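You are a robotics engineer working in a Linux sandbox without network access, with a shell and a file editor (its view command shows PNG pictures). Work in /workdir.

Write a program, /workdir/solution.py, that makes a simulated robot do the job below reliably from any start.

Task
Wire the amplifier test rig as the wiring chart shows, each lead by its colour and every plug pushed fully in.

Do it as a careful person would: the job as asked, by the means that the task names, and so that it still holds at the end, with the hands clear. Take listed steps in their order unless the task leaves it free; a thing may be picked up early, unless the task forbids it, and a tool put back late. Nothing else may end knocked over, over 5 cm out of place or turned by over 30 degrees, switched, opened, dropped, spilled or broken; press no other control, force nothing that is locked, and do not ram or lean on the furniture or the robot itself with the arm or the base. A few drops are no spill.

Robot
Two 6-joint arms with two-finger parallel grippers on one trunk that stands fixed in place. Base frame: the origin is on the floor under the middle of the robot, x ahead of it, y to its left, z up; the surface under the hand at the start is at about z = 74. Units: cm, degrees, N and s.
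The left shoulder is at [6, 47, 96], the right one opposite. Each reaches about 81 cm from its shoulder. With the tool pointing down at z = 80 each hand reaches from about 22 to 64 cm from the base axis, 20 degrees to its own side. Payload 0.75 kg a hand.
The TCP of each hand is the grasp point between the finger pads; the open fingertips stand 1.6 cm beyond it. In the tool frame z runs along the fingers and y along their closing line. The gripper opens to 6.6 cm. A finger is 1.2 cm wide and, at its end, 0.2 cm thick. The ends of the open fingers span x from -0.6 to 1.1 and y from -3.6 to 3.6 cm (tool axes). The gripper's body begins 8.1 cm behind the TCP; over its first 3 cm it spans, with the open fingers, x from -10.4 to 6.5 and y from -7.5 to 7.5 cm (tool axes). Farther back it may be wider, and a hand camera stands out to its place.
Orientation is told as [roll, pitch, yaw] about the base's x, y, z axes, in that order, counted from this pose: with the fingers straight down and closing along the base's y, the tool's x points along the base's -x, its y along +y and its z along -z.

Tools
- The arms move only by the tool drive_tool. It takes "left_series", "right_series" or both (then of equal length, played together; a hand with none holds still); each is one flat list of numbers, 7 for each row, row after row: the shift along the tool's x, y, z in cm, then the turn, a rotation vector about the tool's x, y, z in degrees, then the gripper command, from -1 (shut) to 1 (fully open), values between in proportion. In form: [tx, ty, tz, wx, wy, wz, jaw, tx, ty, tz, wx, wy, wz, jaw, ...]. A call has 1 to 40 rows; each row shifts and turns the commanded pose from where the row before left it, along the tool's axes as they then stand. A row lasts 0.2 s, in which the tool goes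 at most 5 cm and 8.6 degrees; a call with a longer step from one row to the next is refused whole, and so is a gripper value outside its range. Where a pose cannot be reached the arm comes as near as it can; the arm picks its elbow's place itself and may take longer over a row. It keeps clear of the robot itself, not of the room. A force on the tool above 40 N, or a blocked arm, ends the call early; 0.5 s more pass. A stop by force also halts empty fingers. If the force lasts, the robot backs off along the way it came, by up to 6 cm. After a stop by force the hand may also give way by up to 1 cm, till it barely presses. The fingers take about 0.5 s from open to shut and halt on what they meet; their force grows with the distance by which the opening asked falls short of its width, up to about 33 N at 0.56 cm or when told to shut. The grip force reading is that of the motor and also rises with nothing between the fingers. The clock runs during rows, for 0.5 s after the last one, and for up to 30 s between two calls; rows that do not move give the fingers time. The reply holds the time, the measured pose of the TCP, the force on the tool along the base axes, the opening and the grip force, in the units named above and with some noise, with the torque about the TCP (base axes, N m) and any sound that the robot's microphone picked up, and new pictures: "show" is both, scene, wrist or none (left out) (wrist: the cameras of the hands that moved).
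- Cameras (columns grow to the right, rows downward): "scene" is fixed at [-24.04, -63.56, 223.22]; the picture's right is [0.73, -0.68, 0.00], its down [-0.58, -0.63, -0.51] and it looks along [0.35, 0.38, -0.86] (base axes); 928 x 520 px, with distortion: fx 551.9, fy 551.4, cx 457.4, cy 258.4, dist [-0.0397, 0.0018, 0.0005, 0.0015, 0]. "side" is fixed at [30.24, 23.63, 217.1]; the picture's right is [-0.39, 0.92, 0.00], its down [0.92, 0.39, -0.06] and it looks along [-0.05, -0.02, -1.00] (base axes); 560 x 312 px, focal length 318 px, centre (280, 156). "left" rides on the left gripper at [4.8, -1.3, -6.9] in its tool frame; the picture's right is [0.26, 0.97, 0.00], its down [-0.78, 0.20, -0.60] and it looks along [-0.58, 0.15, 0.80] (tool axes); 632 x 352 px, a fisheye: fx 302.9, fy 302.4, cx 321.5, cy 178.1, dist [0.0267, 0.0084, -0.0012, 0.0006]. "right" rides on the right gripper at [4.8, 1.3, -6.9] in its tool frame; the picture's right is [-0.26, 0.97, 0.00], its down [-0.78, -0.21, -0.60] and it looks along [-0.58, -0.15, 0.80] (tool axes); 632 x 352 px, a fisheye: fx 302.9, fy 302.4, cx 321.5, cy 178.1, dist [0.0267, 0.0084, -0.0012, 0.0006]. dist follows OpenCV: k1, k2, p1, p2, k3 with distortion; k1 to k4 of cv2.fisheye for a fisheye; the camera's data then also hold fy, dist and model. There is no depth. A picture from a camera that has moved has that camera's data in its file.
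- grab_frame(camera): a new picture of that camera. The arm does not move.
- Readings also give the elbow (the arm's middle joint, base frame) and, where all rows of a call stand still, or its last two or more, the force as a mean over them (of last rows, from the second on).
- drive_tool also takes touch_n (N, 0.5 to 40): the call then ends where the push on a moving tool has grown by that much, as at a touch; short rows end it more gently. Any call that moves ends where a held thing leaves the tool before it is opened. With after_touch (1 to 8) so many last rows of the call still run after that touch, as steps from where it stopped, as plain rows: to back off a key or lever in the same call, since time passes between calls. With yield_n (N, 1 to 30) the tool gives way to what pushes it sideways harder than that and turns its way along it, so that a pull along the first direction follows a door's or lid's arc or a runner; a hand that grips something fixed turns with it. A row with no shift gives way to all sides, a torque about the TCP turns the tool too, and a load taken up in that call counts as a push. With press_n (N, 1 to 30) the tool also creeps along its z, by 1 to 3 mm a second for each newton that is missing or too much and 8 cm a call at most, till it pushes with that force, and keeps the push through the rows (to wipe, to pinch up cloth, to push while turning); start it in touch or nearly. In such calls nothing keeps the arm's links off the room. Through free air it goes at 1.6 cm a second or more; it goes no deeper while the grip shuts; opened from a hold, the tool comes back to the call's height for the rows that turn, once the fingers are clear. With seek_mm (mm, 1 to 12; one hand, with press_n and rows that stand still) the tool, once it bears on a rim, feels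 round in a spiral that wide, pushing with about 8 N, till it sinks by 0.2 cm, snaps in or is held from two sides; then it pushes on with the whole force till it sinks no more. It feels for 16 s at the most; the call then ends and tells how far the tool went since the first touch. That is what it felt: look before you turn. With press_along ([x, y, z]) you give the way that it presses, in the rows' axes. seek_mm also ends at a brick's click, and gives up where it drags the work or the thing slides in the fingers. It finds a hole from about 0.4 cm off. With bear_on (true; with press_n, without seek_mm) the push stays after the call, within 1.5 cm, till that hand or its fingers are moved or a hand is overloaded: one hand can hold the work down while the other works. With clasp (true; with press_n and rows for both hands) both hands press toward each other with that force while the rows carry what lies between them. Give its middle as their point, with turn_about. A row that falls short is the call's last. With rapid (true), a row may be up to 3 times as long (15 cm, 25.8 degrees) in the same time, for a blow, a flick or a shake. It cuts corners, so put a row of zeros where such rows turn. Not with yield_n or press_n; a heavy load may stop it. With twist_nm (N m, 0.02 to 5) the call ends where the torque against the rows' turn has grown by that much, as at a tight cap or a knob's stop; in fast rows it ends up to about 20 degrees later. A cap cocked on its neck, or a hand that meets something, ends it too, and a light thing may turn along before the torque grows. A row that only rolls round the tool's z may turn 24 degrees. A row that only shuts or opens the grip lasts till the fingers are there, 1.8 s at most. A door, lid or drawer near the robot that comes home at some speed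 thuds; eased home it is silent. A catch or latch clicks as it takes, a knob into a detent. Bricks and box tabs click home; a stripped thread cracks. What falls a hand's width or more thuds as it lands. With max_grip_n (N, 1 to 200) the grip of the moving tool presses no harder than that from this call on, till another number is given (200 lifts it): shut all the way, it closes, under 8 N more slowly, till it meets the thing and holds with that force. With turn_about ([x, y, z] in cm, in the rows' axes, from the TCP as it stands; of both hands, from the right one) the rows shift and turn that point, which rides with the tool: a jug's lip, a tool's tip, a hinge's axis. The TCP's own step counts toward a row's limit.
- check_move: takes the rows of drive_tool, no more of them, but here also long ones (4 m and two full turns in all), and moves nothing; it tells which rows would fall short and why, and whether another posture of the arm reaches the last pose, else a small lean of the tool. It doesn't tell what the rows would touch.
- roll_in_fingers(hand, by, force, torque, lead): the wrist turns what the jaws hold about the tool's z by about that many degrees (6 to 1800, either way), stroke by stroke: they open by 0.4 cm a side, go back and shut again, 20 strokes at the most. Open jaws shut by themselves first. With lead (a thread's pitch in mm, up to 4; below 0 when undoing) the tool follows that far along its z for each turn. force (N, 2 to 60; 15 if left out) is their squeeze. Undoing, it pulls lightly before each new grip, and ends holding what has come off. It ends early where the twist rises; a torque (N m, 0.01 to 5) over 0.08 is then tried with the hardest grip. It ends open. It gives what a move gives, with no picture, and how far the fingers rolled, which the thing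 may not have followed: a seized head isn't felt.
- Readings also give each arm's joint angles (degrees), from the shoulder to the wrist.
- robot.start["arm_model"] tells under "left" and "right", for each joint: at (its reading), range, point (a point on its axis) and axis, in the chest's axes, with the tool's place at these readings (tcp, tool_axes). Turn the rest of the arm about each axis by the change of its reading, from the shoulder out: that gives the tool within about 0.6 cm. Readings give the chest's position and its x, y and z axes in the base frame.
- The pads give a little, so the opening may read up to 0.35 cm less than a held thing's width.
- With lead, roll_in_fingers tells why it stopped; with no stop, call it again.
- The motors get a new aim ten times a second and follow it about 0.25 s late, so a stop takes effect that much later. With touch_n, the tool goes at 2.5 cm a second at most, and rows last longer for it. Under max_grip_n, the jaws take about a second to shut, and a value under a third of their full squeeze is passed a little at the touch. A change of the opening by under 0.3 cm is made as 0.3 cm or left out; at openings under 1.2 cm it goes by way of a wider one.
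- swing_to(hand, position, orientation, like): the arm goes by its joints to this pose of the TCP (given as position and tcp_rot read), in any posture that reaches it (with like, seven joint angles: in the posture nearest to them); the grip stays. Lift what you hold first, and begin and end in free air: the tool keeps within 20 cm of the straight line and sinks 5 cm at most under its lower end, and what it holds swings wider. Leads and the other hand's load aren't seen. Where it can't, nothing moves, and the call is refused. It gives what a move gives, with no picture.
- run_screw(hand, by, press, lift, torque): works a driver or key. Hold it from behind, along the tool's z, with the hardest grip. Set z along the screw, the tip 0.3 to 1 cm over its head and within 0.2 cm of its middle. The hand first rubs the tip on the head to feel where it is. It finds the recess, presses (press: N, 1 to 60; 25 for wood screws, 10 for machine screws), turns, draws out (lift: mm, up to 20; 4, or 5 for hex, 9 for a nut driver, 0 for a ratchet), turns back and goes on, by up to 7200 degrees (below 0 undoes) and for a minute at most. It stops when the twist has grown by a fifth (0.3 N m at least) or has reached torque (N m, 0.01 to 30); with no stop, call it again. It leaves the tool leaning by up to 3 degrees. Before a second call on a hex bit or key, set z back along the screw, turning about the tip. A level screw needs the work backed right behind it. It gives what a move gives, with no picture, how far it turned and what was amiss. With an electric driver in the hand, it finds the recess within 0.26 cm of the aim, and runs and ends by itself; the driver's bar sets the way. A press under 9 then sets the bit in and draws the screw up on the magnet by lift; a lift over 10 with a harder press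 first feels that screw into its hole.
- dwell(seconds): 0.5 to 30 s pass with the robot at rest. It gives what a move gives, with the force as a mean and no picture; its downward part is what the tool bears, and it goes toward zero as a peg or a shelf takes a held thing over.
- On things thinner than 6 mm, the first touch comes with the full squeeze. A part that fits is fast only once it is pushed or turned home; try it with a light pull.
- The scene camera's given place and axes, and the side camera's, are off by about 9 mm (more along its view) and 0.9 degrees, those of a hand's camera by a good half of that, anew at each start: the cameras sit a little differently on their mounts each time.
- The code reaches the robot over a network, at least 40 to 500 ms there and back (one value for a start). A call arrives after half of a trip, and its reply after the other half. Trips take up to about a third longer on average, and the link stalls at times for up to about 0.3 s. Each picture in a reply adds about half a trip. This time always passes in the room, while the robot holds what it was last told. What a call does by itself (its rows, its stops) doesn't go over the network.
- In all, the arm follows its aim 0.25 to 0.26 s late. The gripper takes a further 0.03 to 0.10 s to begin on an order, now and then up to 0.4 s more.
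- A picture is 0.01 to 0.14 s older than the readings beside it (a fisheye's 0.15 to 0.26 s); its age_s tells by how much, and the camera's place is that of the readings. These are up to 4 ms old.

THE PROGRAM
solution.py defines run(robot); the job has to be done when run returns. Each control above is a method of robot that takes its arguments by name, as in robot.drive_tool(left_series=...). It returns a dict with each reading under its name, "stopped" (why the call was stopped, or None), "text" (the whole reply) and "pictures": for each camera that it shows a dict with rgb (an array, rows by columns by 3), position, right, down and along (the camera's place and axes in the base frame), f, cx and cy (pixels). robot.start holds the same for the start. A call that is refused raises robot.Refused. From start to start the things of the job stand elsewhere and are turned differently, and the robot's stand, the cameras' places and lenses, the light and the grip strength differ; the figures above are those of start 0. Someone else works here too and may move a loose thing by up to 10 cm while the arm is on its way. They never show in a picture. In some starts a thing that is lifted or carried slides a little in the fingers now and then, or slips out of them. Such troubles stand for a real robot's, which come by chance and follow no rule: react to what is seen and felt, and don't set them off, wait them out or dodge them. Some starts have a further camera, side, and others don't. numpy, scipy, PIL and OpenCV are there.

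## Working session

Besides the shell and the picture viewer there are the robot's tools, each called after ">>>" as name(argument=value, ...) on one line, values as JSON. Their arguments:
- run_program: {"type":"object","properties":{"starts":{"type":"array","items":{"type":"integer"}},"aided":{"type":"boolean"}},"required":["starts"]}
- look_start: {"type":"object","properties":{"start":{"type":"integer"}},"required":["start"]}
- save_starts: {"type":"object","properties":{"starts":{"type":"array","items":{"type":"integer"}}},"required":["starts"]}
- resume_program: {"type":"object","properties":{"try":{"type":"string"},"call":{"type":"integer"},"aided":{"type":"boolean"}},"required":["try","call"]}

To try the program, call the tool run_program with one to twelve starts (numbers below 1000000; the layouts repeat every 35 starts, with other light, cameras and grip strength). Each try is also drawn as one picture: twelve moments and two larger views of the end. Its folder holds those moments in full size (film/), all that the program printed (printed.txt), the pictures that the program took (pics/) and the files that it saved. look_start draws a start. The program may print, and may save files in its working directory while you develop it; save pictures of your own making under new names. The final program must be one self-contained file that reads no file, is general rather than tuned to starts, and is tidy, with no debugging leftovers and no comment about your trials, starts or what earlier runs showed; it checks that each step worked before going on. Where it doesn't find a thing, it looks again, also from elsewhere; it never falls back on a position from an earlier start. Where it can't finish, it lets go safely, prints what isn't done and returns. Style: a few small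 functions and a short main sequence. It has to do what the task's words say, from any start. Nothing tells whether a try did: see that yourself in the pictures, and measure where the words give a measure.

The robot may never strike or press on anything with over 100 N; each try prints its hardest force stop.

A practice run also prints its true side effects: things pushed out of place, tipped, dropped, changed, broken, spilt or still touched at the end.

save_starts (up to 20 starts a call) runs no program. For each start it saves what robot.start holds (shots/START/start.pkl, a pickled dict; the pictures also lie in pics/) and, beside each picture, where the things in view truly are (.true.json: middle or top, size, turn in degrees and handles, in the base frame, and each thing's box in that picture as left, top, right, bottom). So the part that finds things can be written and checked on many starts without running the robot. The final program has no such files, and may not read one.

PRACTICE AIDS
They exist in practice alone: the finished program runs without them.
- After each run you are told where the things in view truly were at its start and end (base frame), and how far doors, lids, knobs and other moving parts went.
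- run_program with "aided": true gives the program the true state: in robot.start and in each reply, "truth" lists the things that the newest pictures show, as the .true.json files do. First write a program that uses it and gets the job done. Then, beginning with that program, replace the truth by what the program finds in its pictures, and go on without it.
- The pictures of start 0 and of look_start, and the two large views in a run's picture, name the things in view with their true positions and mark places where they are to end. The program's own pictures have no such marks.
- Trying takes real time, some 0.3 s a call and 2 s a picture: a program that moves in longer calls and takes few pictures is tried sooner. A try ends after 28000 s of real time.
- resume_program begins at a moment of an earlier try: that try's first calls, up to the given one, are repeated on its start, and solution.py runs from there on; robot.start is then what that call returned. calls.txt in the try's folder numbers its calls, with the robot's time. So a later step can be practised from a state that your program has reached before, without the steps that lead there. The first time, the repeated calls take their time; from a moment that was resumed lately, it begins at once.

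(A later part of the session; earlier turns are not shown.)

```bash
cd /workdir && cat src/40* src/50*
```

```text
# ---------------------------------------------------------------- arms

JOINTS = [0, 1, 3, 4, 5, 6]
STIFFNESS = np.array([310, 340, 600, 150, 250, 60]) / np.radians(1)


def usual_lag(reach):
    """Where weight and friction leave each joint beside its command, after rising and after falling."""
    return np.radians([[-.25, reach / 70 - 1, -.3, -.5, -.3, -.3], [.25, reach / 24 - .2, .6, .5, .3, .3]])


class Arm:
    """A soft arm. `tool` is the true pose of its TCP: the read joints plus their `offsets`."""

    def __init__(self, robot, side):
        model, chest = robot.start['arm_model'][side], pose(robot.start['chest position'])
        chest[:3, :3] = np.transpose(robot.start['chest axes'])
        self.robot, self.side, self.sign = robot, side, 1 if side == 'left' else -1
        self.zero, self.limits = np.radians(model['at'])[JOINTS], np.radians(model['range'])[JOINTS]
        self.points = placed(chest, model['point'])[JOINTS]
        self.axes = unit(np.array(model['axis'])[JOINTS] @ chest[:3, :3].T)
        self.rest = chest @ pose(model['tcp'])
        self.rest[:3, :3] = Rotation.from_matrix(chest[:3, :3] @ np.transpose(model['tool_axes'])).as_matrix()
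        self.offsets, self.lag, self.trail = np.zeros(6), usual_lag(30), np.zeros(6)
        self.mount, self.other, self.grip, self.jaws, self.adrift, self.snapped = None, None, None, 6.6, True, False
        self.read(robot.start)
        self.command = self.joints

    @property
    def tool(self):
        return self.forward(self.joints + self.offsets)[0]

    def read(self, reply):
        side = self.side
        self.opening, self.picture = reply[side + '_gripper_width'], reply.get('pictures', {}).get(side)
        self.snapped |= 'snap' in (reply.get('heard') or '')
        self.joints = self.solve(hand(reply[side + '_position'], *reply[side + '_tcp_rot']),
                                 np.radians(reply[side + '_joint angles'])[JOINTS])

    def view(self):
        view = View(self.picture, self.opening)
        view.camera = self.tool @ self.mount
        view.cover_fingers(self.mount)
        return view

    def forward(self, joints):
        """Tool pose and Jacobian at these joint angles."""
        T, axes, points = np.eye(4), [], []
        for axis, point, angle in zip(self.axes, self.points, joints - self.zero):
            axes.append(T[:3, :3] @ axis)
            points.append(placed(T, point))
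            step = np.eye(4)
            step[:3, :3] = cv2.Rodrigues(axis * angle)[0]
            step[:3, 3] = point - step[:3, :3] @ point
            T = T @ step
        T = T @ self.rest
        return T, np.c_[np.cross(axes, T[:3, 3] - points), axes].T

    def bearing(self, T):
        return np.degrees(np.arctan2(*(T[:2, 3] - self.points[0, :2])[::-1]))

    def coordinates(self, joints):
        """The tool's position, roll, pitch and yaw; the yaw follows the wrist without wrapping."""
        T, turn = self.forward(joints)[0], np.degrees(joints[0] - joints[5]) * self.axes[0, 2]
        roll, pitch, yaw = Rotation.from_matrix((T @ hand((0, 0, 0)))[:3, :3]).as_euler('xyz', degrees=True)
        return np.r_[T[:3, 3], roll, pitch, turn + wrapped(yaw - turn)]

    def solve(self, T, joints=None):
        if joints is None:
            bearing, way = self.bearing(T), self.axes[0, 2]
            joints = np.radians([bearing * way, 10, 90, 0, 70, wrapped(bearing - facing(T)) * way])
        weights = np.repeat([1, 20], 3)
        for _ in range(40):
            here, J = self.forward(joints)
            miss, J = difference(T, here) * weights, J * weights[:, None]
            if norm(miss) < 1e-3:
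                break
            step = np.linalg.solve(J.T @ J + .05 * np.eye(6), J.T @ miss)
            joints = joints + step * min(1, .3 / abs(step).max())
        return joints

    def reaches(self, T, elbow=35):
        """Whether the arm gets there with its elbow and its wrist still bent."""
        joints = self.solve(T)
        return (norm(difference(T, self.forward(joints)[0])) < .02
                and joints[2] > np.radians(elbow) and joints[4] * np.cos(joints[3]) > np.radians(13)
                and np.all(abs(joints - self.limits.mean(1)) < np.ptp(self.limits, axis=1) / 2 - .05))

    def clears_body(self, T):
        """Whether the robot's own body leaves room for this pose."""
        rows = self.rows(self.solve(shifted(T, x=-.4, z=-.6)) - self.offsets, 4)
        return 'in reach' in self.robot.check_move(**{self.side + '_series': rows})['text']

    def command_for(self, goal, push):
        """Joint command that brings the tool to rest at the goal, or presses there with the force `push`."""
        joints = self.solve(goal) - self.offsets
        if push is not None:
            return joints - self.trail + self.forward(joints)[1][:3].T @ push / STIFFNESS
        if norm(goal[:3, 3] - self.tool[:3, 3]) > 4:
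            self.lag = usual_lag(norm(goal[:2, 3] - self.points[0, :2]))
        joints[3:] = np.where(abs(joints - self.joints) < np.radians(.4), self.joints, joints)[3:]
        here, J = self.forward(joints + self.offsets)
        joints[:3] += np.linalg.lstsq(J[:3, :3], goal[:3, 3] - here[:3, 3], .05)[0]
        way = joints - self.joints
        return joints - np.select([way > 4e-4, way < -4e-4], self.lag, np.clip(self.joints - self.command, *self.lag))

    def learn_lag(self, before):
        lag, way, middle = np.clip(self.trail, *self.lag + [[-.02], [.02]]), self.joints - before, self.lag.mean(0)
        self.lag[0] = np.where((way > 4e-4) & (lag < middle) | (lag < self.lag[0]), lag, self.lag[0])
        self.lag[1] = np.where((way < -4e-4) & (lag > middle) | (lag > self.lag[1]), lag, self.lag[1])

    def rows(self, command, count, hold=0):
        """Rows that lead straight from the present command to this one."""
        path = np.linspace(self.coordinates(self.command), self.coordinates(command), count + 1)
        poses = [hand(c[:3], *c[3:]) for c in path]
        steps = [difference(inv(a) @ b, np.eye(4)) for a, b in zip(poses, poses[1:])] + [np.zeros(6)] * hold
        return [float(v) for step in steps for v in (*step[:3], *np.degrees(step[3:]), self.jaws / 3.3 - 1)]

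    def reset_command(self):
        """After a stop, tell the robot the commanded pose outright, so that later steps count from it."""
        if self.adrift:
            *position, roll, pitch, yaw = map(float, self.coordinates(self.command))
            with suppress(self.robot.Refused):
                self.read(self.robot.swing_to(hand=self.side, position=position, orientation=[roll, pitch, wrapped(yaw)],
                                              like=np.insert(np.degrees(self.command), 2, 0).tolist()))
                self.adrift = False
                note('reset', self.side, np.degrees(self.joints - self.command))

    def go(self, goal, push=None, **options):
        move({self: goal}, {} if push is None else {self: push}, **options)

    def bear(self, force, **options):
        """Press with this force from where the tool stands, which leaves the stiff-running joints at rest."""
        drive({self: self.joints - self.lag.mean(0) + self.forward(self.joints)[1][:3].T @ force / STIFFNESS}, .5, **options)
        note('bear', self.side[0], np.round(force), self.tool[:3, 3], 'F', globals()['force'](self).round())

    def set_jaws(self, width):
        self.jaws = width
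        drive({self: self.command}, hold=3)

    def holds(self):
        return self.jaws == 0 and .85 < self.opening < 1.15


def drive(commands, speed=4, hold=1, look=False):
    """Take the arms to these joint commands together."""
    ways = [arm.coordinates(command) - arm.coordinates(arm.command) for arm, command in commands.items()]
    count = int(max(max(norm(way[:3]) / speed, norm(way[3:]) / 6.5) for way in ways)) + 1
    series = {arm.side + '_series': arm.rows(command, count, hold + look) for arm, command in commands.items()}
    first = next(iter(commands))
    for row in range(0, count + hold + look, 40):
        reply = first.robot.drive_tool(show='wrist' if look and row + 40 > count + hold else 'none',
                                       **{key: rows[7 * row:7 * row + 280] for key, rows in series.items()})
        short = 'out of reach' in reply['text']
        for arm in (first, first.other):
            arm.read(reply)
            if reply['stopped'] or short and arm in commands:
                arm.command, arm.adrift = arm.joints, True
        if reply['stopped'] or short:
            raise Hitch('the arm was stopped')
    for arm, command in commands.items():
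        arm.command = command


def move(goals, pushes=(), speed=4, **options):
    """Take the tools to these true poses: through free air, or on the same way with `pushes` (N)."""
    pushes, before = dict(pushes), {arm: arm.joints for arm in goals}
    drive({arm: arm.command_for(goal, pushes.get(arm)) for arm, goal in goals.items()}, speed, **options)
    for arm in goals:
        note('move', arm.side[0], arm.coordinates(arm.joints + arm.offsets).round(1), 'err', difference(arm.tool, goals[arm]) * DEG, 'w', arm.opening, 'F', force(arm).round(), 'lag', np.degrees(arm.joints - arm.command).round(1), 'v', speed, 'P' * (arm in pushes))
        if arm not in pushes:
            arm.trail = arm.joints - arm.command
            if speed < 1:
                arm.learn_lag(before[arm])


def rise(*arms, height=13):
    """Lift the hands that are lower than that over the table."""
    low = {arm: shifted(arm.tool, z=TABLE + height - arm.tool[2, 3]) for arm in arms if arm.tool[2, 3] < TABLE + height - 1.5}
    if low:
        move(low)
    for arm in arms:
        arm.reset_command()


def first_lean(arm, make, leans, elbow=35):
    """The first of the leans with which the arm reaches the pose `make(*lean)`."""
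    for lean in leans:
        T = make(*lean)
        if arm.reaches(T, elbow) and (T[0, 3] > 32 or arm.clears_body(T)):
            return lean
    raise Hitch('a place is out of reach')


# ---------------------------------------------------------------- finding the rig

OFFSET_SPREAD = np.radians([.9, .4, .4, 2, 1.5, 1.5])
# Place before the rig and roll, pitch and yaw of the left hand; the right hand mirrors them.
SURVEY = [((-11, 22, 23), 0, -15, 0), ((-10, 26, 19), 0, -10, 35), ((-11, 21, 18), 0, -10, -45),
          ((-15, 17, 12), -15, -25, 0), ((-15, 45, 16), 0, -15, -60), ((-9, 32, 13), 10, -20, 0)]


class Bench:
    """The two arms, the rig's pose and the colour that sits in each socket."""

    def __init__(self, robot):
        self.arms = left, right = Arm(robot, 'left'), Arm(robot, 'right')
        left.other, right.other = right, left
        self.rig, self.home, self.plugged = pose((49, 0, TABLE)), None, {}


def mirrored(arm, position, roll=0, pitch=0, yaw=0):
    return hand(np.multiply(position, (1, arm.sign, 1)), roll * arm.sign, pitch, yaw * arm.sign)


def find_mounts(arms):
    """Find each camera's true place on its hand from the outline of the open fingers."""
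    fits = {arm: [] for arm in arms}
    for spot in ((27, 42, 98), (24, 30, 92), (27, 55, 94), (22, 36, 88)):
        move({arm: mirrored(arm, spot, pitch=5) for arm in arms}, look=True)
        for arm in arms:
            camera = pose(arm.picture['position'])
            camera[:3, :3] = np.transpose([arm.picture[axis] for axis in ('right', 'down', 'along')])
            fits[arm].append(fit_model(View(arm.picture, arm.opening), finger_edges(arm.opening),
                                       inv(camera) @ arm.tool, (1.8, 1.8, 1.8), (.7, .7, .7, .4, .4, .4)))
            arm.mount = inv(max(fits[arm], key=share).to_camera)
            note('mount', arm.side, share(fits[arm][-1]), arm.mount[:3, 3])
        if all(max(map(share, fits[arm])) > .62 for arm in arms):
            return


def fit_rig(view, guess, span, spread):
    yaws = np.linspace(-6, 6, 5) if span[1] > 5 else (0,)
    fit = fit_model(view, RIG_EDGES, inv(view.camera) @ guess, span, spread, yaws)
    note('rigfit', span, fit.score, share(fit), difference(view.camera @ fit.to_camera, guess) * DEG)
    return fit if share(fit) > (.2 if span[1] > 2 else .12) and fit.score > 25 else None


def calibrate(bench, sightings):
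    """Find the joint offsets and the rig's pose that explain all sightings (arm, joints, fit)."""
    slack = np.diag(np.repeat([.07, np.radians(.15)], 3) ** 2)
    weights = [inv(np.linalg.cholesky(inv(fit.certainty + 1e-2 * np.eye(6)) + slack)) for *_, fit in sightings]

    def misfit(x):
        bench.rig, terms = pose(x[:3], yaw=x[3]), [[(x[2] - TABLE) / .03]]
        for arm, offsets in zip(bench.arms, x[4:].reshape(2, 6)):
            arm.offsets = offsets * OFFSET_SPREAD
        for weight, (arm, joints, fit) in zip(weights, sightings):
            seen = arm.forward(joints + arm.offsets)[0] @ arm.mount @ fit.to_camera
            terms.append(weight @ difference(inv(seen) @ bench.rig @ fit.pivot, fit.pivot))
        return np.concatenate(terms + [x[4:]])

    guess = np.r_[bench.rig[:3, 3], heading(bench.rig), *(arm.offsets / OFFSET_SPREAD for arm in bench.arms)]
    misfit(least_squares(misfit, guess, loss='soft_l1', f_scale=2, ftol=1e-5, max_nfev=30).x)
    note('calib', bench.rig[:3, 3], heading(bench.rig), *(np.degrees(a.offsets) for a in bench.arms), 'cost', norm(misfit(np.r_[bench.rig[:3, 3], heading(bench.rig), *(arm.offsets / OFFSET_SPREAD for arm in bench.arms)])) ** 2)


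def survey(bench):
    """Look at the rig from several sides, which also shows each arm's joint offsets."""
    rise(*bench.arms)
    find_mounts(bench.arms)
    sightings = []
    for tried, (spot, *angles) in enumerate(SURVEY * 2, 1):
        spot = spot if sightings else (*spot[:2], 23)
        move({arm: bench.rig @ mirrored(arm, spot, *angles) for arm in bench.arms}, look=True)
        for arm in bench.arms:
            known = sum(seer is arm for seer, *_ in sightings)
            fit = (known and fit_rig(arm.view(), bench.rig, (2.5, 2.5, 1), (2, 2, 2, 4, 4, 4))
                   or fit_rig(arm.view(), bench.rig, (10, 16, 2), (8, 8, 3, 4, 4, 6)))
            if fit:
                sightings.append((arm, arm.joints, fit))
                calibrate(bench, sightings)
        if tried >= len(SURVEY) and all(sum(seer is arm for seer, *_ in sightings) > 3 for arm in bench.arms):
            bench.home = bench.rig
            return
    raise Hitch('the rig was not found')


def sight_rig(bench, arm, span=1.5):
    """The rig's pose as this arm's newest picture shows it."""
    view = arm.view()
    fit = fit_rig(view, bench.rig, (span, span, 0), (span, span, .2, .25, .25, span))
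    if not fit:
        raise Hitch('the rig is not in sight')
    bench.rig = level(view.camera @ fit.to_camera @ fit.pivot, TABLE) @ pose(-fit.pivot[:3, 3] * (1, 1, 0))
    return view.camera @ fit.to_camera


def locate_rig(bench, arm):
    """Look at the rig from above its front, and from further places if need be."""
    rise(*bench.arms)
    arm.jaws = 6.6
    for spot in ((-3, 24, 18), (-4, 32, 24), (4, 16, 24), (2, 42, 24)):
        arm.go(bench.rig @ mirrored(arm, spot), look=True)
        for span in (2.5, 12):
            with suppress(Hitch):
                return sight_rig(bench, arm, span)
    raise Hitch('the rig is lost from sight')


def park(*arms):
    rise(*arms)
    move({arm: mirrored(arm, (34, 45, 94), pitch=5) for arm in arms})


# ---------------------------------------------------------------- moving and holding the rig

BRACING = (-10, 0, -23)


def finger_at(rig, position, pitch, roll):
    """A tool pose at a place in the rig's frame, leaning back and then sideways."""
    return rig @ pose(position, roll=roll) @ hand((0, 0, 0), pitch=pitch)


def ends_of(rig):
    return placed(rig, [(0, 35, 0), (0, -35, 0)])[:, 0]


def contact(bench, arm, out):
    """The tool's pose in the rig's frame with the shut fingers at the back (out = 1) or front of an end unit."""
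    def touch(pitch):
        spot = (12, 33.3, 8) if out > 0 else (-1.15 - pitch / 33, 34, 7.6)
        return finger_at(np.eye(4), np.multiply(spot, (1, arm.sign, 1)), pitch, -20 * arm.sign * (out > 0))

    pitches = (-25, -15) if out > 0 else (-15, -5, 5)
    return touch(*first_lean(arm, lambda pitch: bench.rig @ pose((out, 0, 0)) @ touch(pitch), product(pitches)))


def shove(bench, arms, out, goal):
    """Slide the rig to the goal with fingers at the back (out = 1) or front of these arms' end units."""
    def poses(rig, gap, up=0):
        return {arm: rig @ pose((gap * out, 0, up)) @ touch for arm, touch in contacts.items()}

    park(*bench.arms)
    contacts, start = {arm: contact(bench, arm, out) for arm in arms}, bench.rig
    for arm in arms:
        arm.jaws = 0
    for gap, up in ((-1.2 * out, 6) if out > 0 else (1.3, 6), (1.3, 2.6), (1.3, 0)):
        move(poses(start, gap, up))
    move(poses(start, .4), speed=.5)
    bench.rig = goal
    move(poses(goal, 0), {arm: (-5.5 * out, 0, 0) for arm in arms}, speed=.7)
    move(poses(goal, 1.3), speed=1.5)
    move(poses(goal, 1, 6))


def slide_rig(bench, wanted):
    """Bring the fronts of the rig's left and right end to these x, looking after each shove."""
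    for _ in range(6):
        ends = ends_of(bench.rig)
        out = 1 if max(ends - wanted) > 2 else -1
        excess = (ends - wanted) * out
        note('slide miss', ends - wanted, bench.rig[1, 3])
        if max(excess) <= 2:
            return
        arms, (left, right) = list(compress(bench.arms, excess > 1)), np.where(excess > 1, wanted, ends)
        with suppress(Hitch):
            shove(bench, arms, out, pose(((left + right) / 2, bench.rig[1, 3], TABLE), yaw=np.degrees((right - left) / 70)))
        locate_rig(bench, arms[0])
    raise Hitch('the rig could not be moved')


def brace(bench, arm, socket):
    """Lay the shut fingers on the rig's back edge, as near to the socket as the arm reaches."""
    def hook(y, back, gap=0, z=6.2):
        return finger_at(bench.rig, (back + 1.65 + gap, y, z), -17, -33 * arm.sign)

    spots = [(y, back) for left, right, _, back, _ in UNITS[1:-1] for y in np.linspace(right + 1, left - 1, 9) - arm.sign * .5
             if (y - SOCKETS[socket]) * arm.sign > 8]
    y, back = first_lean(arm, hook, sorted(spots, key=lambda spot: spot[0] * arm.sign), elbow=62)
    if norm(arm.tool[:3, 3] - hook(y, back)[:3, 3]) > 1.5:
        rise(arm)
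        arm.jaws = 0
        arm.go(shifted(hook(y, back, -1, 13), y=5 * arm.sign))
        arm.go(shifted(hook(y, back, .7, 9), y=arm.sign), speed=2)
        arm.go(hook(y, back, .7), speed=1.5)
        arm.go(hook(y, back), speed=.5)
    arm.bear(BRACING)
    note('brace', y, placed(inv(bench.rig), arm.tool[:3, 3]) - (back + 1.65, y, 6.2), force(arm).round(), np.degrees(arm.joints[2]))
    if norm(arm.tool[:3, 3] - hook(y, back)[:3, 3]) > 2:
        raise Hitch('the rig is not held')
```

```bash
cd /workdir && cat src/60* src/90*
```

```text
# ---------------------------------------------------------------- taking a plug

# Grips as (distance behind the body, pitch, roll). The rough ones only serve to move a plug to a better place.
ROUGH_GRIPS = [(back, pitch, roll) for back in (0, 5, 9) for roll in (0, 20, -20, 35, -35) for pitch in (-15, 0, 15)]
# The hand's outline with nearly shut fingers: depth along the tool, half width, and reach along -x and +x.
HAND_OUTLINE = np.array([(-11, 8, 11, 7), (-7.6, 8, 11, 7), (-7, 6.2, 6.4, 7), (-3.4, 5.5, 2.6, 7),
                         (-2.5, 3.5, 2.1, 2.1), (1.6, 1.8, .6, 1.2)])


def loose(bench, view, plugs):
    """Those of the plugs that lie beside the rig and are not a plugged one seen against the table."""
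    eye, kept = view.camera[:3, 3], []
    for plug in plugs:
        middle = placed(plug.pose, (1.35, 0, 0))
        x, y, _ = placed(inv(bench.rig), middle)
        above = placed(inv(bench.rig), middle + (eye - middle) * (SOCKET_Z - RADIUS) / (eye[2] - middle[2]))
        if not (x > -1 and abs(y) < 38) and all(np.hypot(above[0] + 2, above[1] - SOCKETS[socket]) > 2
                                                 for socket, colour in bench.plugged.items() if colour == plug.colour):
            kept.append(plug)
    return kept


def search(bench, arm, colour, near):
    """Loose plugs of this colour, seen from one place after another, beginning with `near`."""
    spots = [np.array((x, bench.home[1, 3] + y * arm.sign)) for x, y in product((26, 37), (14, 31, 48, 64))]
    for spot in [near] + sorted(spots, key=lambda spot: norm(spot - near)):
        with suppress(Hitch):
            rise(arm)
            arm.jaws = 6.6
            arm.go(hand((*spot, 96), pitch=15), look=True)
            view = arm.view()
            plugs = loose(bench, view, find_plugs(view, [colour], spot + (5, 0), 22))
            yield from sorted(plugs, key=lambda plug: -plug.score - .15 * min(plug.pose[0, 3], 28))[:2]


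def gripping(pitch, roll=0):
    """The tool's pose in a plug's frame, with the pads on its body and their ends on the table."""
    tip, tilt = placed(hand((0, 0, 0), pitch=pitch), (.78, 0, 1.6)), np.radians(abs(roll))
    beyond = (RADIUS - (RADIUS + .2) * np.sin(tilt)) / np.cos(tilt)
    return pose(roll=roll) @ hand((.8 - tip[0], 0, -tip[2] - beyond), pitch=pitch)


def over(arm, plug, back, pitch, roll):
    """The tool's pose for gripping a lying plug, turned a little where the wrist's range ends."""
    turn = wrapped(heading(plug) - arm.bearing(plug))
    return plug @ pose((1.3 - back, 0, 0), yaw=np.clip(turn, -163, 163) - turn) @ pose((-1.3, 0, 0)) @ gripping(pitch, roll)


def choose_grip(bench, arm, plug, grips):
    """The first grip in which the hand reaches the plug and keeps clear of the rig and its plugs."""
    plugged = [(x, SOCKETS[socket], SOCKET_Z) for socket in bench.plugged for x in (-2, -3, -4)]
    wall = placed(bench.home, grid(np.arange(-40, 10, 2), [-82], np.arange(0, 14, 2)).reshape(-1, 3))
    obstacles = np.r_[placed(bench.rig, [*RIG_EDGES[:, 0], *plugged]), wall]

    def is_clear(grip):
        x, y, z = placed(inv(over(arm, plug, *grip)), obstacles).T
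        side, ahead, behind = (np.interp(z, HAND_OUTLINE[:, 0], size, right=0) for size in HAND_OUTLINE.T[1:])
        return not np.any((abs(y) < side) & (-ahead < x) & (x < behind))

    return first_lean(arm, lambda *grip: over(arm, plug, *grip), filter(is_clear, grips))


def look_closely(bench, arm, plug, grips):
    """Follow the plug with the hand right above it until it lies still there; gives its pose and a grip."""
    rise(arm, height=10)
    where, arm.jaws = plug.pose, 4.2
    grip = choose_grip(bench, arm, where, grips)
    arm.go(shifted(over(arm, where, *grip) @ pose((0, 0, -5)), z=6))
    for _ in range(4):
        arm.go(over(arm, where, *grip) @ pose((0, 0, -5)), look=True)
        view = arm.view()
        found = loose(bench, view, find_plugs(view, [plug.colour], placed(where, (1.35, 0, 0)), 6))
        if not found:
            break
        last, where = where, min((p.pose for p in found), key=lambda T: norm(difference(T, where)))
        note('close', plug.colour, grip, where[:3, 3], heading(where), 'moved', difference(where, last) * DEG, truth(where))
        if norm(difference(where, last) * (1, 1, 1, 0, 0, 5)) < 1.5:
            return where, grip
        grip = choose_grip(bench, arm, where, grips)
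    raise Hitch(f'the {plug.colour} plug is not where it was seen')


def take(arm, plug, back, pitch, roll):
    """Grip the plug, or its cable at `back` behind it, and lift it; sets the tool's pose in the plug's frame."""
    goal, arm.jaws = over(arm, plug, back, pitch, roll), 2.4
    for up in (2.2, 1.3, .7):
        arm.go(shifted(goal, z=up), speed=2 if up > 2 else .5)
    arm.jaws = 1.7
    arm.go(goal, push=(0, 0, -3), speed=.5)
    arm.set_jaws(0)
    tool = arm.tool
    table = min(placed(tool, [(.78, .72, 1.6), (.78, -.72, 1.6)])[:, 2].min(), TABLE + .1)
    middle = tool[:3, 3] + tool[:3, 2] * (table + RADIUS - tool[2, 3]) / tool[2, 2]
    held = pose(middle, yaw=facing(tool))
    held = held @ pose((placed(inv(held), plug[:3, 3])[0] - back, 0, 0), roll=roll)
    note('take', arm.opening, 'table', table, 'held-plug', difference(held, plug) * DEG, truth(held))
    if not (arm.holds() or back and arm.opening > .1):
        arm.set_jaws(2.4)
        raise Hitch('the plug was missed')
    arm.grip = inv(held) @ tool
    arm.go(shifted(tool, z=3), speed=1.5)
    note('lifted', arm.opening, truth(arm.tool @ inv(arm.grip)))


def let_go(arm):
    """Ease off, open a little and draw the fingers back along themselves."""
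    with suppress(Hitch):
        arm.bear((0, 0, 0))
    tool, arm.grip = arm.tool, None
    arm.set_jaws(1.9)
    arm.go(tool @ pose((0, 0, -3.5)), speed=1.5)


def resting_place(bench, arm, colour):
    """Where a plug of this lead lies well in reach, outside its first socket."""
    return bench.rig @ pose((-7.5, SOCKETS[CHART[colour][0]] + 20 * arm.sign, RADIUS), yaw=-90 * arm.sign)


def put_down(bench, arm, colour):
    """Lay the held plug on the table, to be taken anew."""
    with suppress(Hitch):
        x, y, _ = placed(inv(bench.rig), arm.tool[:3, 3])
        if x > -5 and abs(y) < 38:
            arm.go(shifted(arm.tool, x=-3), speed=1)
        rise(arm, height=11)
        for up in (9, 1.5, .2):
            arm.go(shifted(resting_place(bench, arm, colour), z=up) @ arm.grip, speed=3)
    let_go(arm)


# ---------------------------------------------------------------- plugging it in

# Places of a plug's rear shoulder: pin on the socket's rim, caught in its mouth, and fully in.
RIM, HALF_IN, HOME = -4.6, -3.45, -2.75


def holding_at(arm, rig, socket, x, y=0, z=0):
    """The tool's pose with the held plug before the socket; the hand rolls toward a far-off shoulder."""
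    def rolled(roll, *shift):
        return rig @ pose(np.add(shift, (0, SOCKETS[socket], SOCKET_Z)), roll=-roll * arm.sign) @ arm.grip

    rolls = (roll for elbow in (70, 60, 35) for roll in range(0, 50, 10) if arm.reaches(rolled(roll, HOME, 0, 0), elbow))
    return rolled(next(rolls, 40), x, y, z)


def carry(bench, arm, socket):
    """Bring the held plug along the front of the rig to where its socket is in view."""
    y, turn = placed(inv(bench.rig), arm.tool[:3, 3])[1], arm.coordinates(arm.joints)[5]
    goals = [shifted(arm.tool, z=6), bench.rig @ hand((-5, y - 4 * arm.sign, 11.5), yaw=turn / 2),
             bench.rig @ hand((-5, SOCKETS[socket] + 4 * arm.sign, 11.5), pitch=-5),
             holding_at(arm, bench.rig, socket, -8, z=5)]
    for goal in goals:
        arm.go(goal, speed=3, look=goal is goals[-1])
        if not arm.holds():
            raise Hitch('the plug slipped out')


def depth(bench, arm):
    """Where the held plug's shoulder is in the rig's frame, by the newest picture."""
    return (inv(sight_rig(bench, arm)) @ arm.tool @ inv(arm.grip))[0, 3]


def line_up(arm, goal, way):
    """Glide down to the goal along the way, in short steps that make up for the joints' friction."""
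    for _ in range(3):
        for back, up in ((2.4, 1.6), (1.4, .8), (.6, .3), (0, 0)):
            arm.go(shifted(goal, *(0, 0, up) - back * way), speed=2 if back > 2 else .4)
        note('lined', difference(arm.tool, goal) * DEG)
        if norm(np.cross(arm.tool[:3, 3] - goal[:3, 3], way)) < .2:
            return


def set_in(bench, arm, socket):
    """Slide the held plug's pin into the socket's mouth; on the rim, try a little aside."""
    for y, z in ((0, 0), (0, .35), (0, -.35), (.35, 0), (-.35, 0)):
        with suppress(Hitch):
            rig = sight_rig(bench, arm)
            line_up(arm, holding_at(arm, rig, socket, RIM - .3, y, z), rig[:3, 0])
            note('before', placed(inv(rig), (arm.tool @ inv(arm.grip))[:3, 3]) - (0, SOCKETS[socket], SOCKET_Z), truth(arm.tool @ inv(arm.grip)))
            arm.go(holding_at(arm, rig, socket, RIM + .5, y, z), push=rig[:3, 0], speed=.4)
            arm.go(holding_at(arm, rig, socket, HALF_IN, y, z), push=4 * rig[:3, 0], speed=.4)
        arm.other.bear(BRACING)
        arm.bear(17 * bench.rig[:3, 0], look=True)
        if not arm.holds():
            break
        note('depth', socket, y, z, depth(bench, arm), arm.snapped, np.degrees(arm.joints[2]), bench.rig[:2, 3], heading(bench.rig))
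        if arm.snapped or depth(bench, arm) > HALF_IN - .45:
            return
    raise Hitch('the plug does not go in')


def press_home(bench, arm):
    """Press ever harder until the plug snaps in, or the grip or the rig gives way."""
    start, way = arm.tool[:3, 3], bench.rig[:3, 0]
    with suppress(Hitch):
        for push in (23, 28, 32, 35, 37):
            if not arm.snapped and (arm.tool[:3, 3] - start) @ way < 1.2:
                arm.bear(push * way)
                note('press', push, arm.snapped, (arm.tool[:3, 3] - start) @ way, 'F', force(arm).round(), force(arm.other).round())


def grip_behind(bench, arm, socket):
    """Move the grip to the tail of a half-set plug, so that the fingers bear on its shoulder."""
    arm.other.bear(BRACING)
    arm.bear((0, 0, 0), look=True)
    rig = sight_rig(bench, arm)
    arm.set_jaws(1.9)
    for x in (-1.9, -1.4):
        arm.go(holding_at(arm, rig, socket, HALF_IN + x), speed=.5)
    arm.set_jaws(0)
    note('behind', arm.opening, placed(inv(rig), (arm.tool @ inv(arm.grip))[:3, 3]) - (0, SOCKETS[socket], SOCKET_Z))
    if arm.opening < .15:
        raise Hitch('the plug fell out')


def plug_in(bench, arm, socket):
    """Take the held plug to its socket, press it home and let go; tells whether it snapped in."""
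    carry(bench, arm, socket)
    arm.snapped = False
    set_in(bench, arm, socket)
    press_home(bench, arm)
    for _ in range(3):
        if not arm.snapped:
            grip_behind(bench, arm, socket)
            press_home(bench, arm)
    let_go(arm)
    return arm.snapped


def inspect(bench, arm, socket):
    arm.jaws = 6.6
    arm.go(finger_at(bench.rig, (-2, SOCKETS[socket] + 3 * arm.sign, 12), -5, -15 * arm.sign), look=True)
    sight_rig(bench, arm)
    note('after', socket, bench.rig[:3, 3], heading(bench.rig), truth(bench.rig @ pose((HOME, SOCKETS[socket], SOCKET_Z))))


def fetch(bench, arm, colour, socket, near):
    """Find and take a plug of this colour; tells whether it is held fit to be plugged in."""
    pitches = (-15, -10) if abs(SOCKETS[socket]) > 23 else (-15, -8, -2)
    grips = [(0, pitch, roll) for roll in (0, 10, -10, 20, -20) for pitch in pitches]
    for plug in search(bench, arm, colour, near):
        note('=====', colour, socket, plug.pose[:3, 3], heading(plug.pose), truth(plug.pose))
        with suppress(Hitch):
            where, grip = look_closely(bench, arm, plug, grips + ROUGH_GRIPS)
            take(arm, where, *grip)
            return grip in grips
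    raise Hitch(f'no loose {colour} plug was found')


def connect(bench, arm, colour, socket):
    """Put one plug of this lead into the socket, trying anew after each hitch."""
    first = socket == CHART[colour][0]
    near = bench.home[:2, 3] * (0, 1) + (30, 58 * arm.sign) if first else resting_place(bench, arm, colour)[:2, 3]
    for _ in range(5):
        try:
            slide_rig(bench, np.clip(bench.home[0, 3] - 12, 38, 42))
            rise(arm)
            arm.go(hand((*near, 96), pitch=15))
            brace(bench, arm.other, socket)
            if fetch(bench, arm, colour, socket, near):
                seated = plug_in(bench, arm, socket)
                bench.plugged[socket] = colour
                with suppress(Hitch):
                    inspect(bench, arm, socket)
                return seated
        except Hitch:
            pass
        with suppress(Hitch):
            if arm.grip is not None:
                near = resting_place(bench, arm, colour)[:2, 3]
                put_down(bench, arm, colour) if arm.opening > .1 else let_go(arm)
            locate_rig(bench, arm)
    return False


def run(robot):
    bench = Bench(robot)
    try:
        survey(bench)
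        for colour, sockets in CHART.items():
            for socket in sockets:
                if not connect(bench, bench.arms[SOCKETS[sockets[0]] < 0], colour, socket):
                    print(f'Not done: the {colour} lead is not fully in {socket}')
        slide_rig(bench, ends_of(bench.home))
    except Hitch as hitch:
        print('Not done:', hitch)
    park(*bench.arms)
```

```bash
cd /workdir && cat h5.py; cat xq.py; cat xb.py; cat queue.txt; cat sm.py; cat pv.py
```

```text
exec(open('h4.py').read().rsplit("\nif __name__", 1)[0])
def fit_held(h, guess=None, P=P0, spread=None, reaches=(4, 3, 2), blur=1):
    view = View(h['picture'], h['opening']); slopes = view.slopes(blur)
    guess = inv(h['mount']) @ inv(h['grip']) @ (np.eye(4) if guess is None else guess)
    parts = held_edges(inv(guess)[:3, 3], P, h['colour']); edges = np.concatenate(parts)
    starts = [guess @ pose((1.3 + dx, 0, dz), pitch=p) @ pose((-1.3, 0, 0)) for dx in (-.5, -.25, 0, .25, .5) for dz in (0, .35) for p in (-20, -10, 0, 10, 20)]
    fit = max((refine(view, slopes, edges, T, guess, spread, (1.3, 0, 0), reaches) for T in starts), key=lambda f: f.score)
    shown = [p.mean() for p in np.split(fit.matched, np.cumsum([len(p) for p in parts])[:-1])]
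    return fit, edges, view, np.array(shown)
H = [h for h in H if abs(placed(inv(h['rig']), (h['tool'] @ inv(h['grip']))[:3, 3])[0] + 8) < 1.5 or tr(h) and abs(tr(h)[1] - 90) > 4]
if __name__ == '__main__':
    run_all('none', 1, spread=(.4, .05, .2, .1, 10, 1), show=True)
    run_all('none', 1, spread=(.4, .1, .3, .1, 12, 2), show=True)
    run_all('none', 1, spread=(.4, .1, .2, .1, 12, 2), show=True, guess=pose((1.1, 0, -.3), pitch=-12) @ pose((-1.3, 0, 0)))
def restore(robot, name):
    S = pickle.load(open(f'/workdir/states/{name}.pkl', 'rb'))
    bench = Bench.__new__(Bench); bench.rig, bench.home, bench.plugged = S['rig'], S['home'], S['plugged']
    bench.arms = [Arm.__new__(Arm) for _ in range(2)]
    for a, d, o in zip(bench.arms, S['arms'], bench.arms[::-1]): vars(a).update(d); a.robot, a.other = robot, o
    return bench
def cmd(arm, F, extra=(0, 0, 0), base=None):
    q = arm.joints if base is None else base
    T, J = arm.forward(q)
    return q - arm.lag.mean(0) + J.T @ np.r_[F, np.cross(18.5 * T[:3, 2], extra)] / STIFFNESS
def trial(bench, arm, steps, speed=.5):
    """steps: (push, down, extra, H, N)"""
    way, T0, B0 = bench.rig[:3, 0], arm.tool, arm.other.tool
    for push, down, extra, H, N in steps:
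        c = {arm: cmd(arm, push * way + down * arm.tool[:3, 2], extra * way)}
        if N is not None: c[arm.other] = cmd(arm.other, -H * way - (0, 0, N))
        try: drive(c, speed)
        except Hitch: print('stop', REC.last['stopped'][:40])
        print((push, down, extra, H, N), 'SNAP' * arm.snapped, (difference(arm.tool, T0) * DEG)[[0, 1, 2, 4]], force(arm).round(), '| brace', difference(arm.other.tool, B0)[:3], force(arm.other).round())
        if arm.snapped or (arm.tool - T0)[:3, 3] @ way > 1.3 or arm.adrift: break
def _run(robot):
    L = open('/workdir/queue.txt').read().strip().split('\n'); open('/workdir/queue.txt', 'w').write('\n'.join(L[1:]))
    name, code = L[0].split(' ', 1); bench = restore(robot, name); l, r = bench.arms
    exec(code, globals(), locals())
import glob,sys
src=''.join(open(f).read() for f in sorted(glob.glob('/workdir/src/*.py')))+open('/workdir/dev.py').read()+'REPLAY=(None,0)\nLIMIT=(9999,40)\n'+''.join(open(f).read() for f in ['/workdir/xq.py']+sys.argv[1:])
open('/workdir/solution.py','w').write(src); compile(src,'s','exec')
import sys,re,glob
run=sys.argv[1]; pat=sys.argv[3] if len(sys.argv)>3 else 'HITCH|=====|corner|slide|depth|press|take|after|brace|STOPPED'
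for n in (eval(sys.argv[2]) if len(sys.argv)>2 and sys.argv[2] else sorted(int(d.split('start')[1]) for d in glob.glob(f'runs/{run}_start*'))):
    print('## start',n)
    for l in open(f'runs/{run}_start{n}/notes.txt'):
        if re.search(pat,l): print(re.sub(r'\s+',' ',l.replace('the force on the tool passed its limit at','F').replace('TRUE','T'))[:int(sys.argv[4]) if len(sys.argv)>4 else 130])
"""pv.py RUN 'start:call start:call ...' [cols] [scale]: hand pictures, turned upright"""
from lg import *; from mont import *
import sys
ims=[];lab=[];C={}
k=float(sys.argv[4]) if len(sys.argv)>4 else 1
for it in sys.argv[2].split():
    n,i=map(int,it.split(':'))
    if n not in C: C={n:log(f'runs/{sys.argv[1]}_start{n}')}
    for s,p in C[n][i][2].get('pictures',{}).items():
        a=p['rgb'][...,::-1] if s in('scene','side') else p['rgb'][::-1,::-1,::-1]
        ims.append(cv2.resize(np.clip((a/255.)**.75*255,0,255).astype(np.uint8),None,fx=k,fy=k,interpolation=cv2.INTER_AREA)); lab.append(f'{n}:{i} {s}')
mont(ims,int(sys.argv[3]) if len(sys.argv)>3 else 2,'v/a.png',lab)
```

```bash
cd /workdir && cat h4.py; cat h3.py | head -40; cat exp_order.py; cat st.py; ls runs | tail -30; df -h . | tail -1
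```

```text
exec(open('h3.py').read().rsplit("\nif __name__", 1)[0])
P1 = dict(L=2.68, sh=0, R=.57, tx=-.82, tr=.26, r0=.37, tip=4.28)
_he = held_edges
def run_all(mode, blur=1, reaches=(4, 3, 2), spread=(.5, .05, .12, .1, 10, 1), show=False, guess=None):
    global held_edges
    def he(eye, P, colour):
        parts = _he(eye, P, colour)
        for i, p in enumerate(parts):
            for e in p:
                if mode == 'none' or mode == 'shade' and i not in (1, 2): e[3] = (0, 0, 0)
                if mode == 'look' and i not in (1, 2) and i < 7 and colour not in ('black', 'white'): e[3] = np.negative(LOOKS[colour]) * (0, 1, 1) - (.3, 0, 0) * np.array(colour != 'blue')
        return parts
    held_edges = he; R = []
    for h in H:
        if h['opening'] < .85: continue
        fit, edges, view, shown = fit_held(h, guess, P=P1, blur=blur, reaches=reaches, spread=spread)
        j = judge(h, fit); D = h['grip'] @ h['mount'] @ fit.to_camera
        R.append(j[3] if j is not None else -np.degrees(np.arcsin(D[2, 0])))
        if show and abs(R[-1]) > 3: print(h['run'][1:3], h['run'][9:], h['n'], h['colour'][:3], f'{fit.score:.0f}', 'd', placed(D, (1.3, 0, 0))[[0, 2]] - (1.3, 0), f'{np.degrees(np.arcsin(D[2,0])):.0f}', 'true', tr(h) and tr(h)[1], 'err', j, ''.join(str(min(9, int(s * 10))) for s in shown))
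    R = np.array(R); print(mode, blur, reaches, 'median', np.median(R).round(1), 'mad', np.median(abs(R)).round(1), '>3:', (abs(R) > 3).sum(), '>6:', (abs(R) > 6).sum(), 'of', len(R))
if __name__ == '__main__':
    for mode in ('none', 'shade', 'look', 'signed'):
        for blur in (.8, 1.3): run_all(mode, blur)
    run_all('shade', 1, show=True)
exec(open('h2.py').read().rsplit("\nif __name__", 1)[0])
def held_edges(eye, P, colour):
    facing = np.arctan2(eye[2], eye[1])
    change = np.negative(LOOKS[colour]) * ((1, 0, 0) if colour in ('black', 'white') else (0, 1, 1))
    def spoke(turn): return np.array([0, np.cos(facing + turn), np.sin(facing + turn)])
    def flank(side, x0, r0, x1, r1, sp, ch):
        out = spoke(side * np.arccos(r0 / np.hypot(*eye[1:])))
        return line((x0, 0, 0) + r0 * out, (x1, 0, 0) + r1 * out, out, ch, spacing=sp)
    def rim(x, r, turns, ch): return [[(x, 0, 0) + r * spoke(t), np.cross((1, 0, 0), spoke(t)), (1, 0, 0), ch] for t in turns]
    arc = np.linspace(-1, 1, 15)
    parts = [rim(P['L'], .55, arc, change), rim(P['sh'], .55, arc, (1, 0, 0)), rim(P['tx'], P['tr'], arc[::2], (1, 0, 0))]
    parts += [flank(s, .1, P['R'], 2.6, P['R'], .3, change) for s in (1, -1)] + [flank(s, P['tx'] + .05, P['tr'], -.1, P['r0'], .12, change) for s in (1, -1)]
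    parts += [flank(s, 3.6, .2, 4.2, .2, .15, (0, 0, 0)) for s in (1, -1)] + [rim(P['tip'], .1, arc[::3], (0, 0, 0))]
    return parts
P0 = dict(L=2.7, sh=0, R=.56, tx=-.95, tr=.27, r0=.38, tip=4.4)
def fit_held(h, guess=None, P=P0, spread=(.5, .05, .12, .1, 10, 1), reaches=(4, 3, 2), blur=1, wide=True):
    view = View(h['picture'], h['opening']); slopes = view.slopes(blur)
    guess = inv(h['mount']) @ inv(h['grip']) @ (np.eye(4) if guess is None else guess)
    parts = held_edges(inv(guess)[:3, 3], P, h['colour']); edges = np.concatenate(parts)
    starts = [guess @ pose((1.3 + dx, 0, 0), pitch=p) @ pose((-1.3, 0, 0)) for dx in ((-.6, -.3, 0, .3, .6) if wide else (0, .2)) for p in ((-20, -10, 0, 10, 20) if wide else (0,))]
    fit = max((refine(view, slopes, edges, T, guess, spread, (1.3, 0, 0), reaches) for T in starts), key=lambda f: f.score)
    shown = [p.mean() for p in np.split(fit.matched, np.cumsum([len(p) for p in parts])[:-1])]
    return fit, edges, view, np.array(shown)
if __name__ == '__main__':
    G = [h for h in H if h['opening'] > .85 and (not tr(h) or abs(tr(h)[1] - 90) < 2)][::2]
    def total(P):
        F = [fit_held(h, P=P, wide=False, spread=(.5, .05, .1, .1, 1, 1))[0] for h in G]
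        return np.mean([f.score for f in F])
    P = dict(P0); best = total(P); print(best)
    for rnd in range(2):
        for k, st in dict(L=.06, tx=.07, tr=.025, r0=.025, tip=.1, R=.02).items():
            for sg in (1, -1):
                while (s := total(Q := {**P, k: P[k] + sg * st / (1 + rnd)})) > best: P, best = Q, s
        print(best, P)
_survey = survey
def survey(bench):
    global CHART
    _survey(bench)
    order = ['black', 'green', 'red'] if bench.home[1, 3] > 0 else ['white', 'yellow', 'black']
    CHART = {c: CHART[c] for c in order}
"""st.py FOLDER CALL: replay that run's own solution.py offline and pickle the bench at the first press_home/any hook after CALL"""
import sys,os,pickle
os.makedirs('/tmp/rp',exist_ok=True)
exec(open(f'/workdir/runs/{sys.argv[1]}/solution.py').read())
N=int(sys.argv[2]); REPLAY=('/workdir/runs/'+sys.argv[1],N+1)
_B=Bench.__init__
def _init(self,robot):
    global BENCH; BENCH=self; _B(self,robot)
Bench.__init__=_init
_d=drive
def drive(*a,**k):
    if REC.n>=N:
        S={'rig':BENCH.rig,'home':BENCH.home,'plugged':BENCH.plugged,'arms':[{k:v for k,v in vars(a).items() if k not in('robot','other')} for a in BENCH.arms],'n':REC.n}
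        pickle.dump(S,open(f'/workdir/states/{sys.argv[1]}_{N}.pkl','wb')); print('saved',REC.n); raise SystemExit
    return _d(*a,**k)
run(None,'/tmp/rp')
029_start0
029_start13
029_start20
029_start33
029_start34
029_start7
030_start0
030_start13
030_start20
030_start33
030_start34
030_start7
031_start0
032_start0
032_start33
032_start34
032_start7
033_start34
034_start0
034_start13
034_start33
034_start7
035_start0
036_start0
036_start13
036_start33
036_start7
037_start33
038_start33
039_start33
/dev/vda        252G  4.4G   77G   6% /
```

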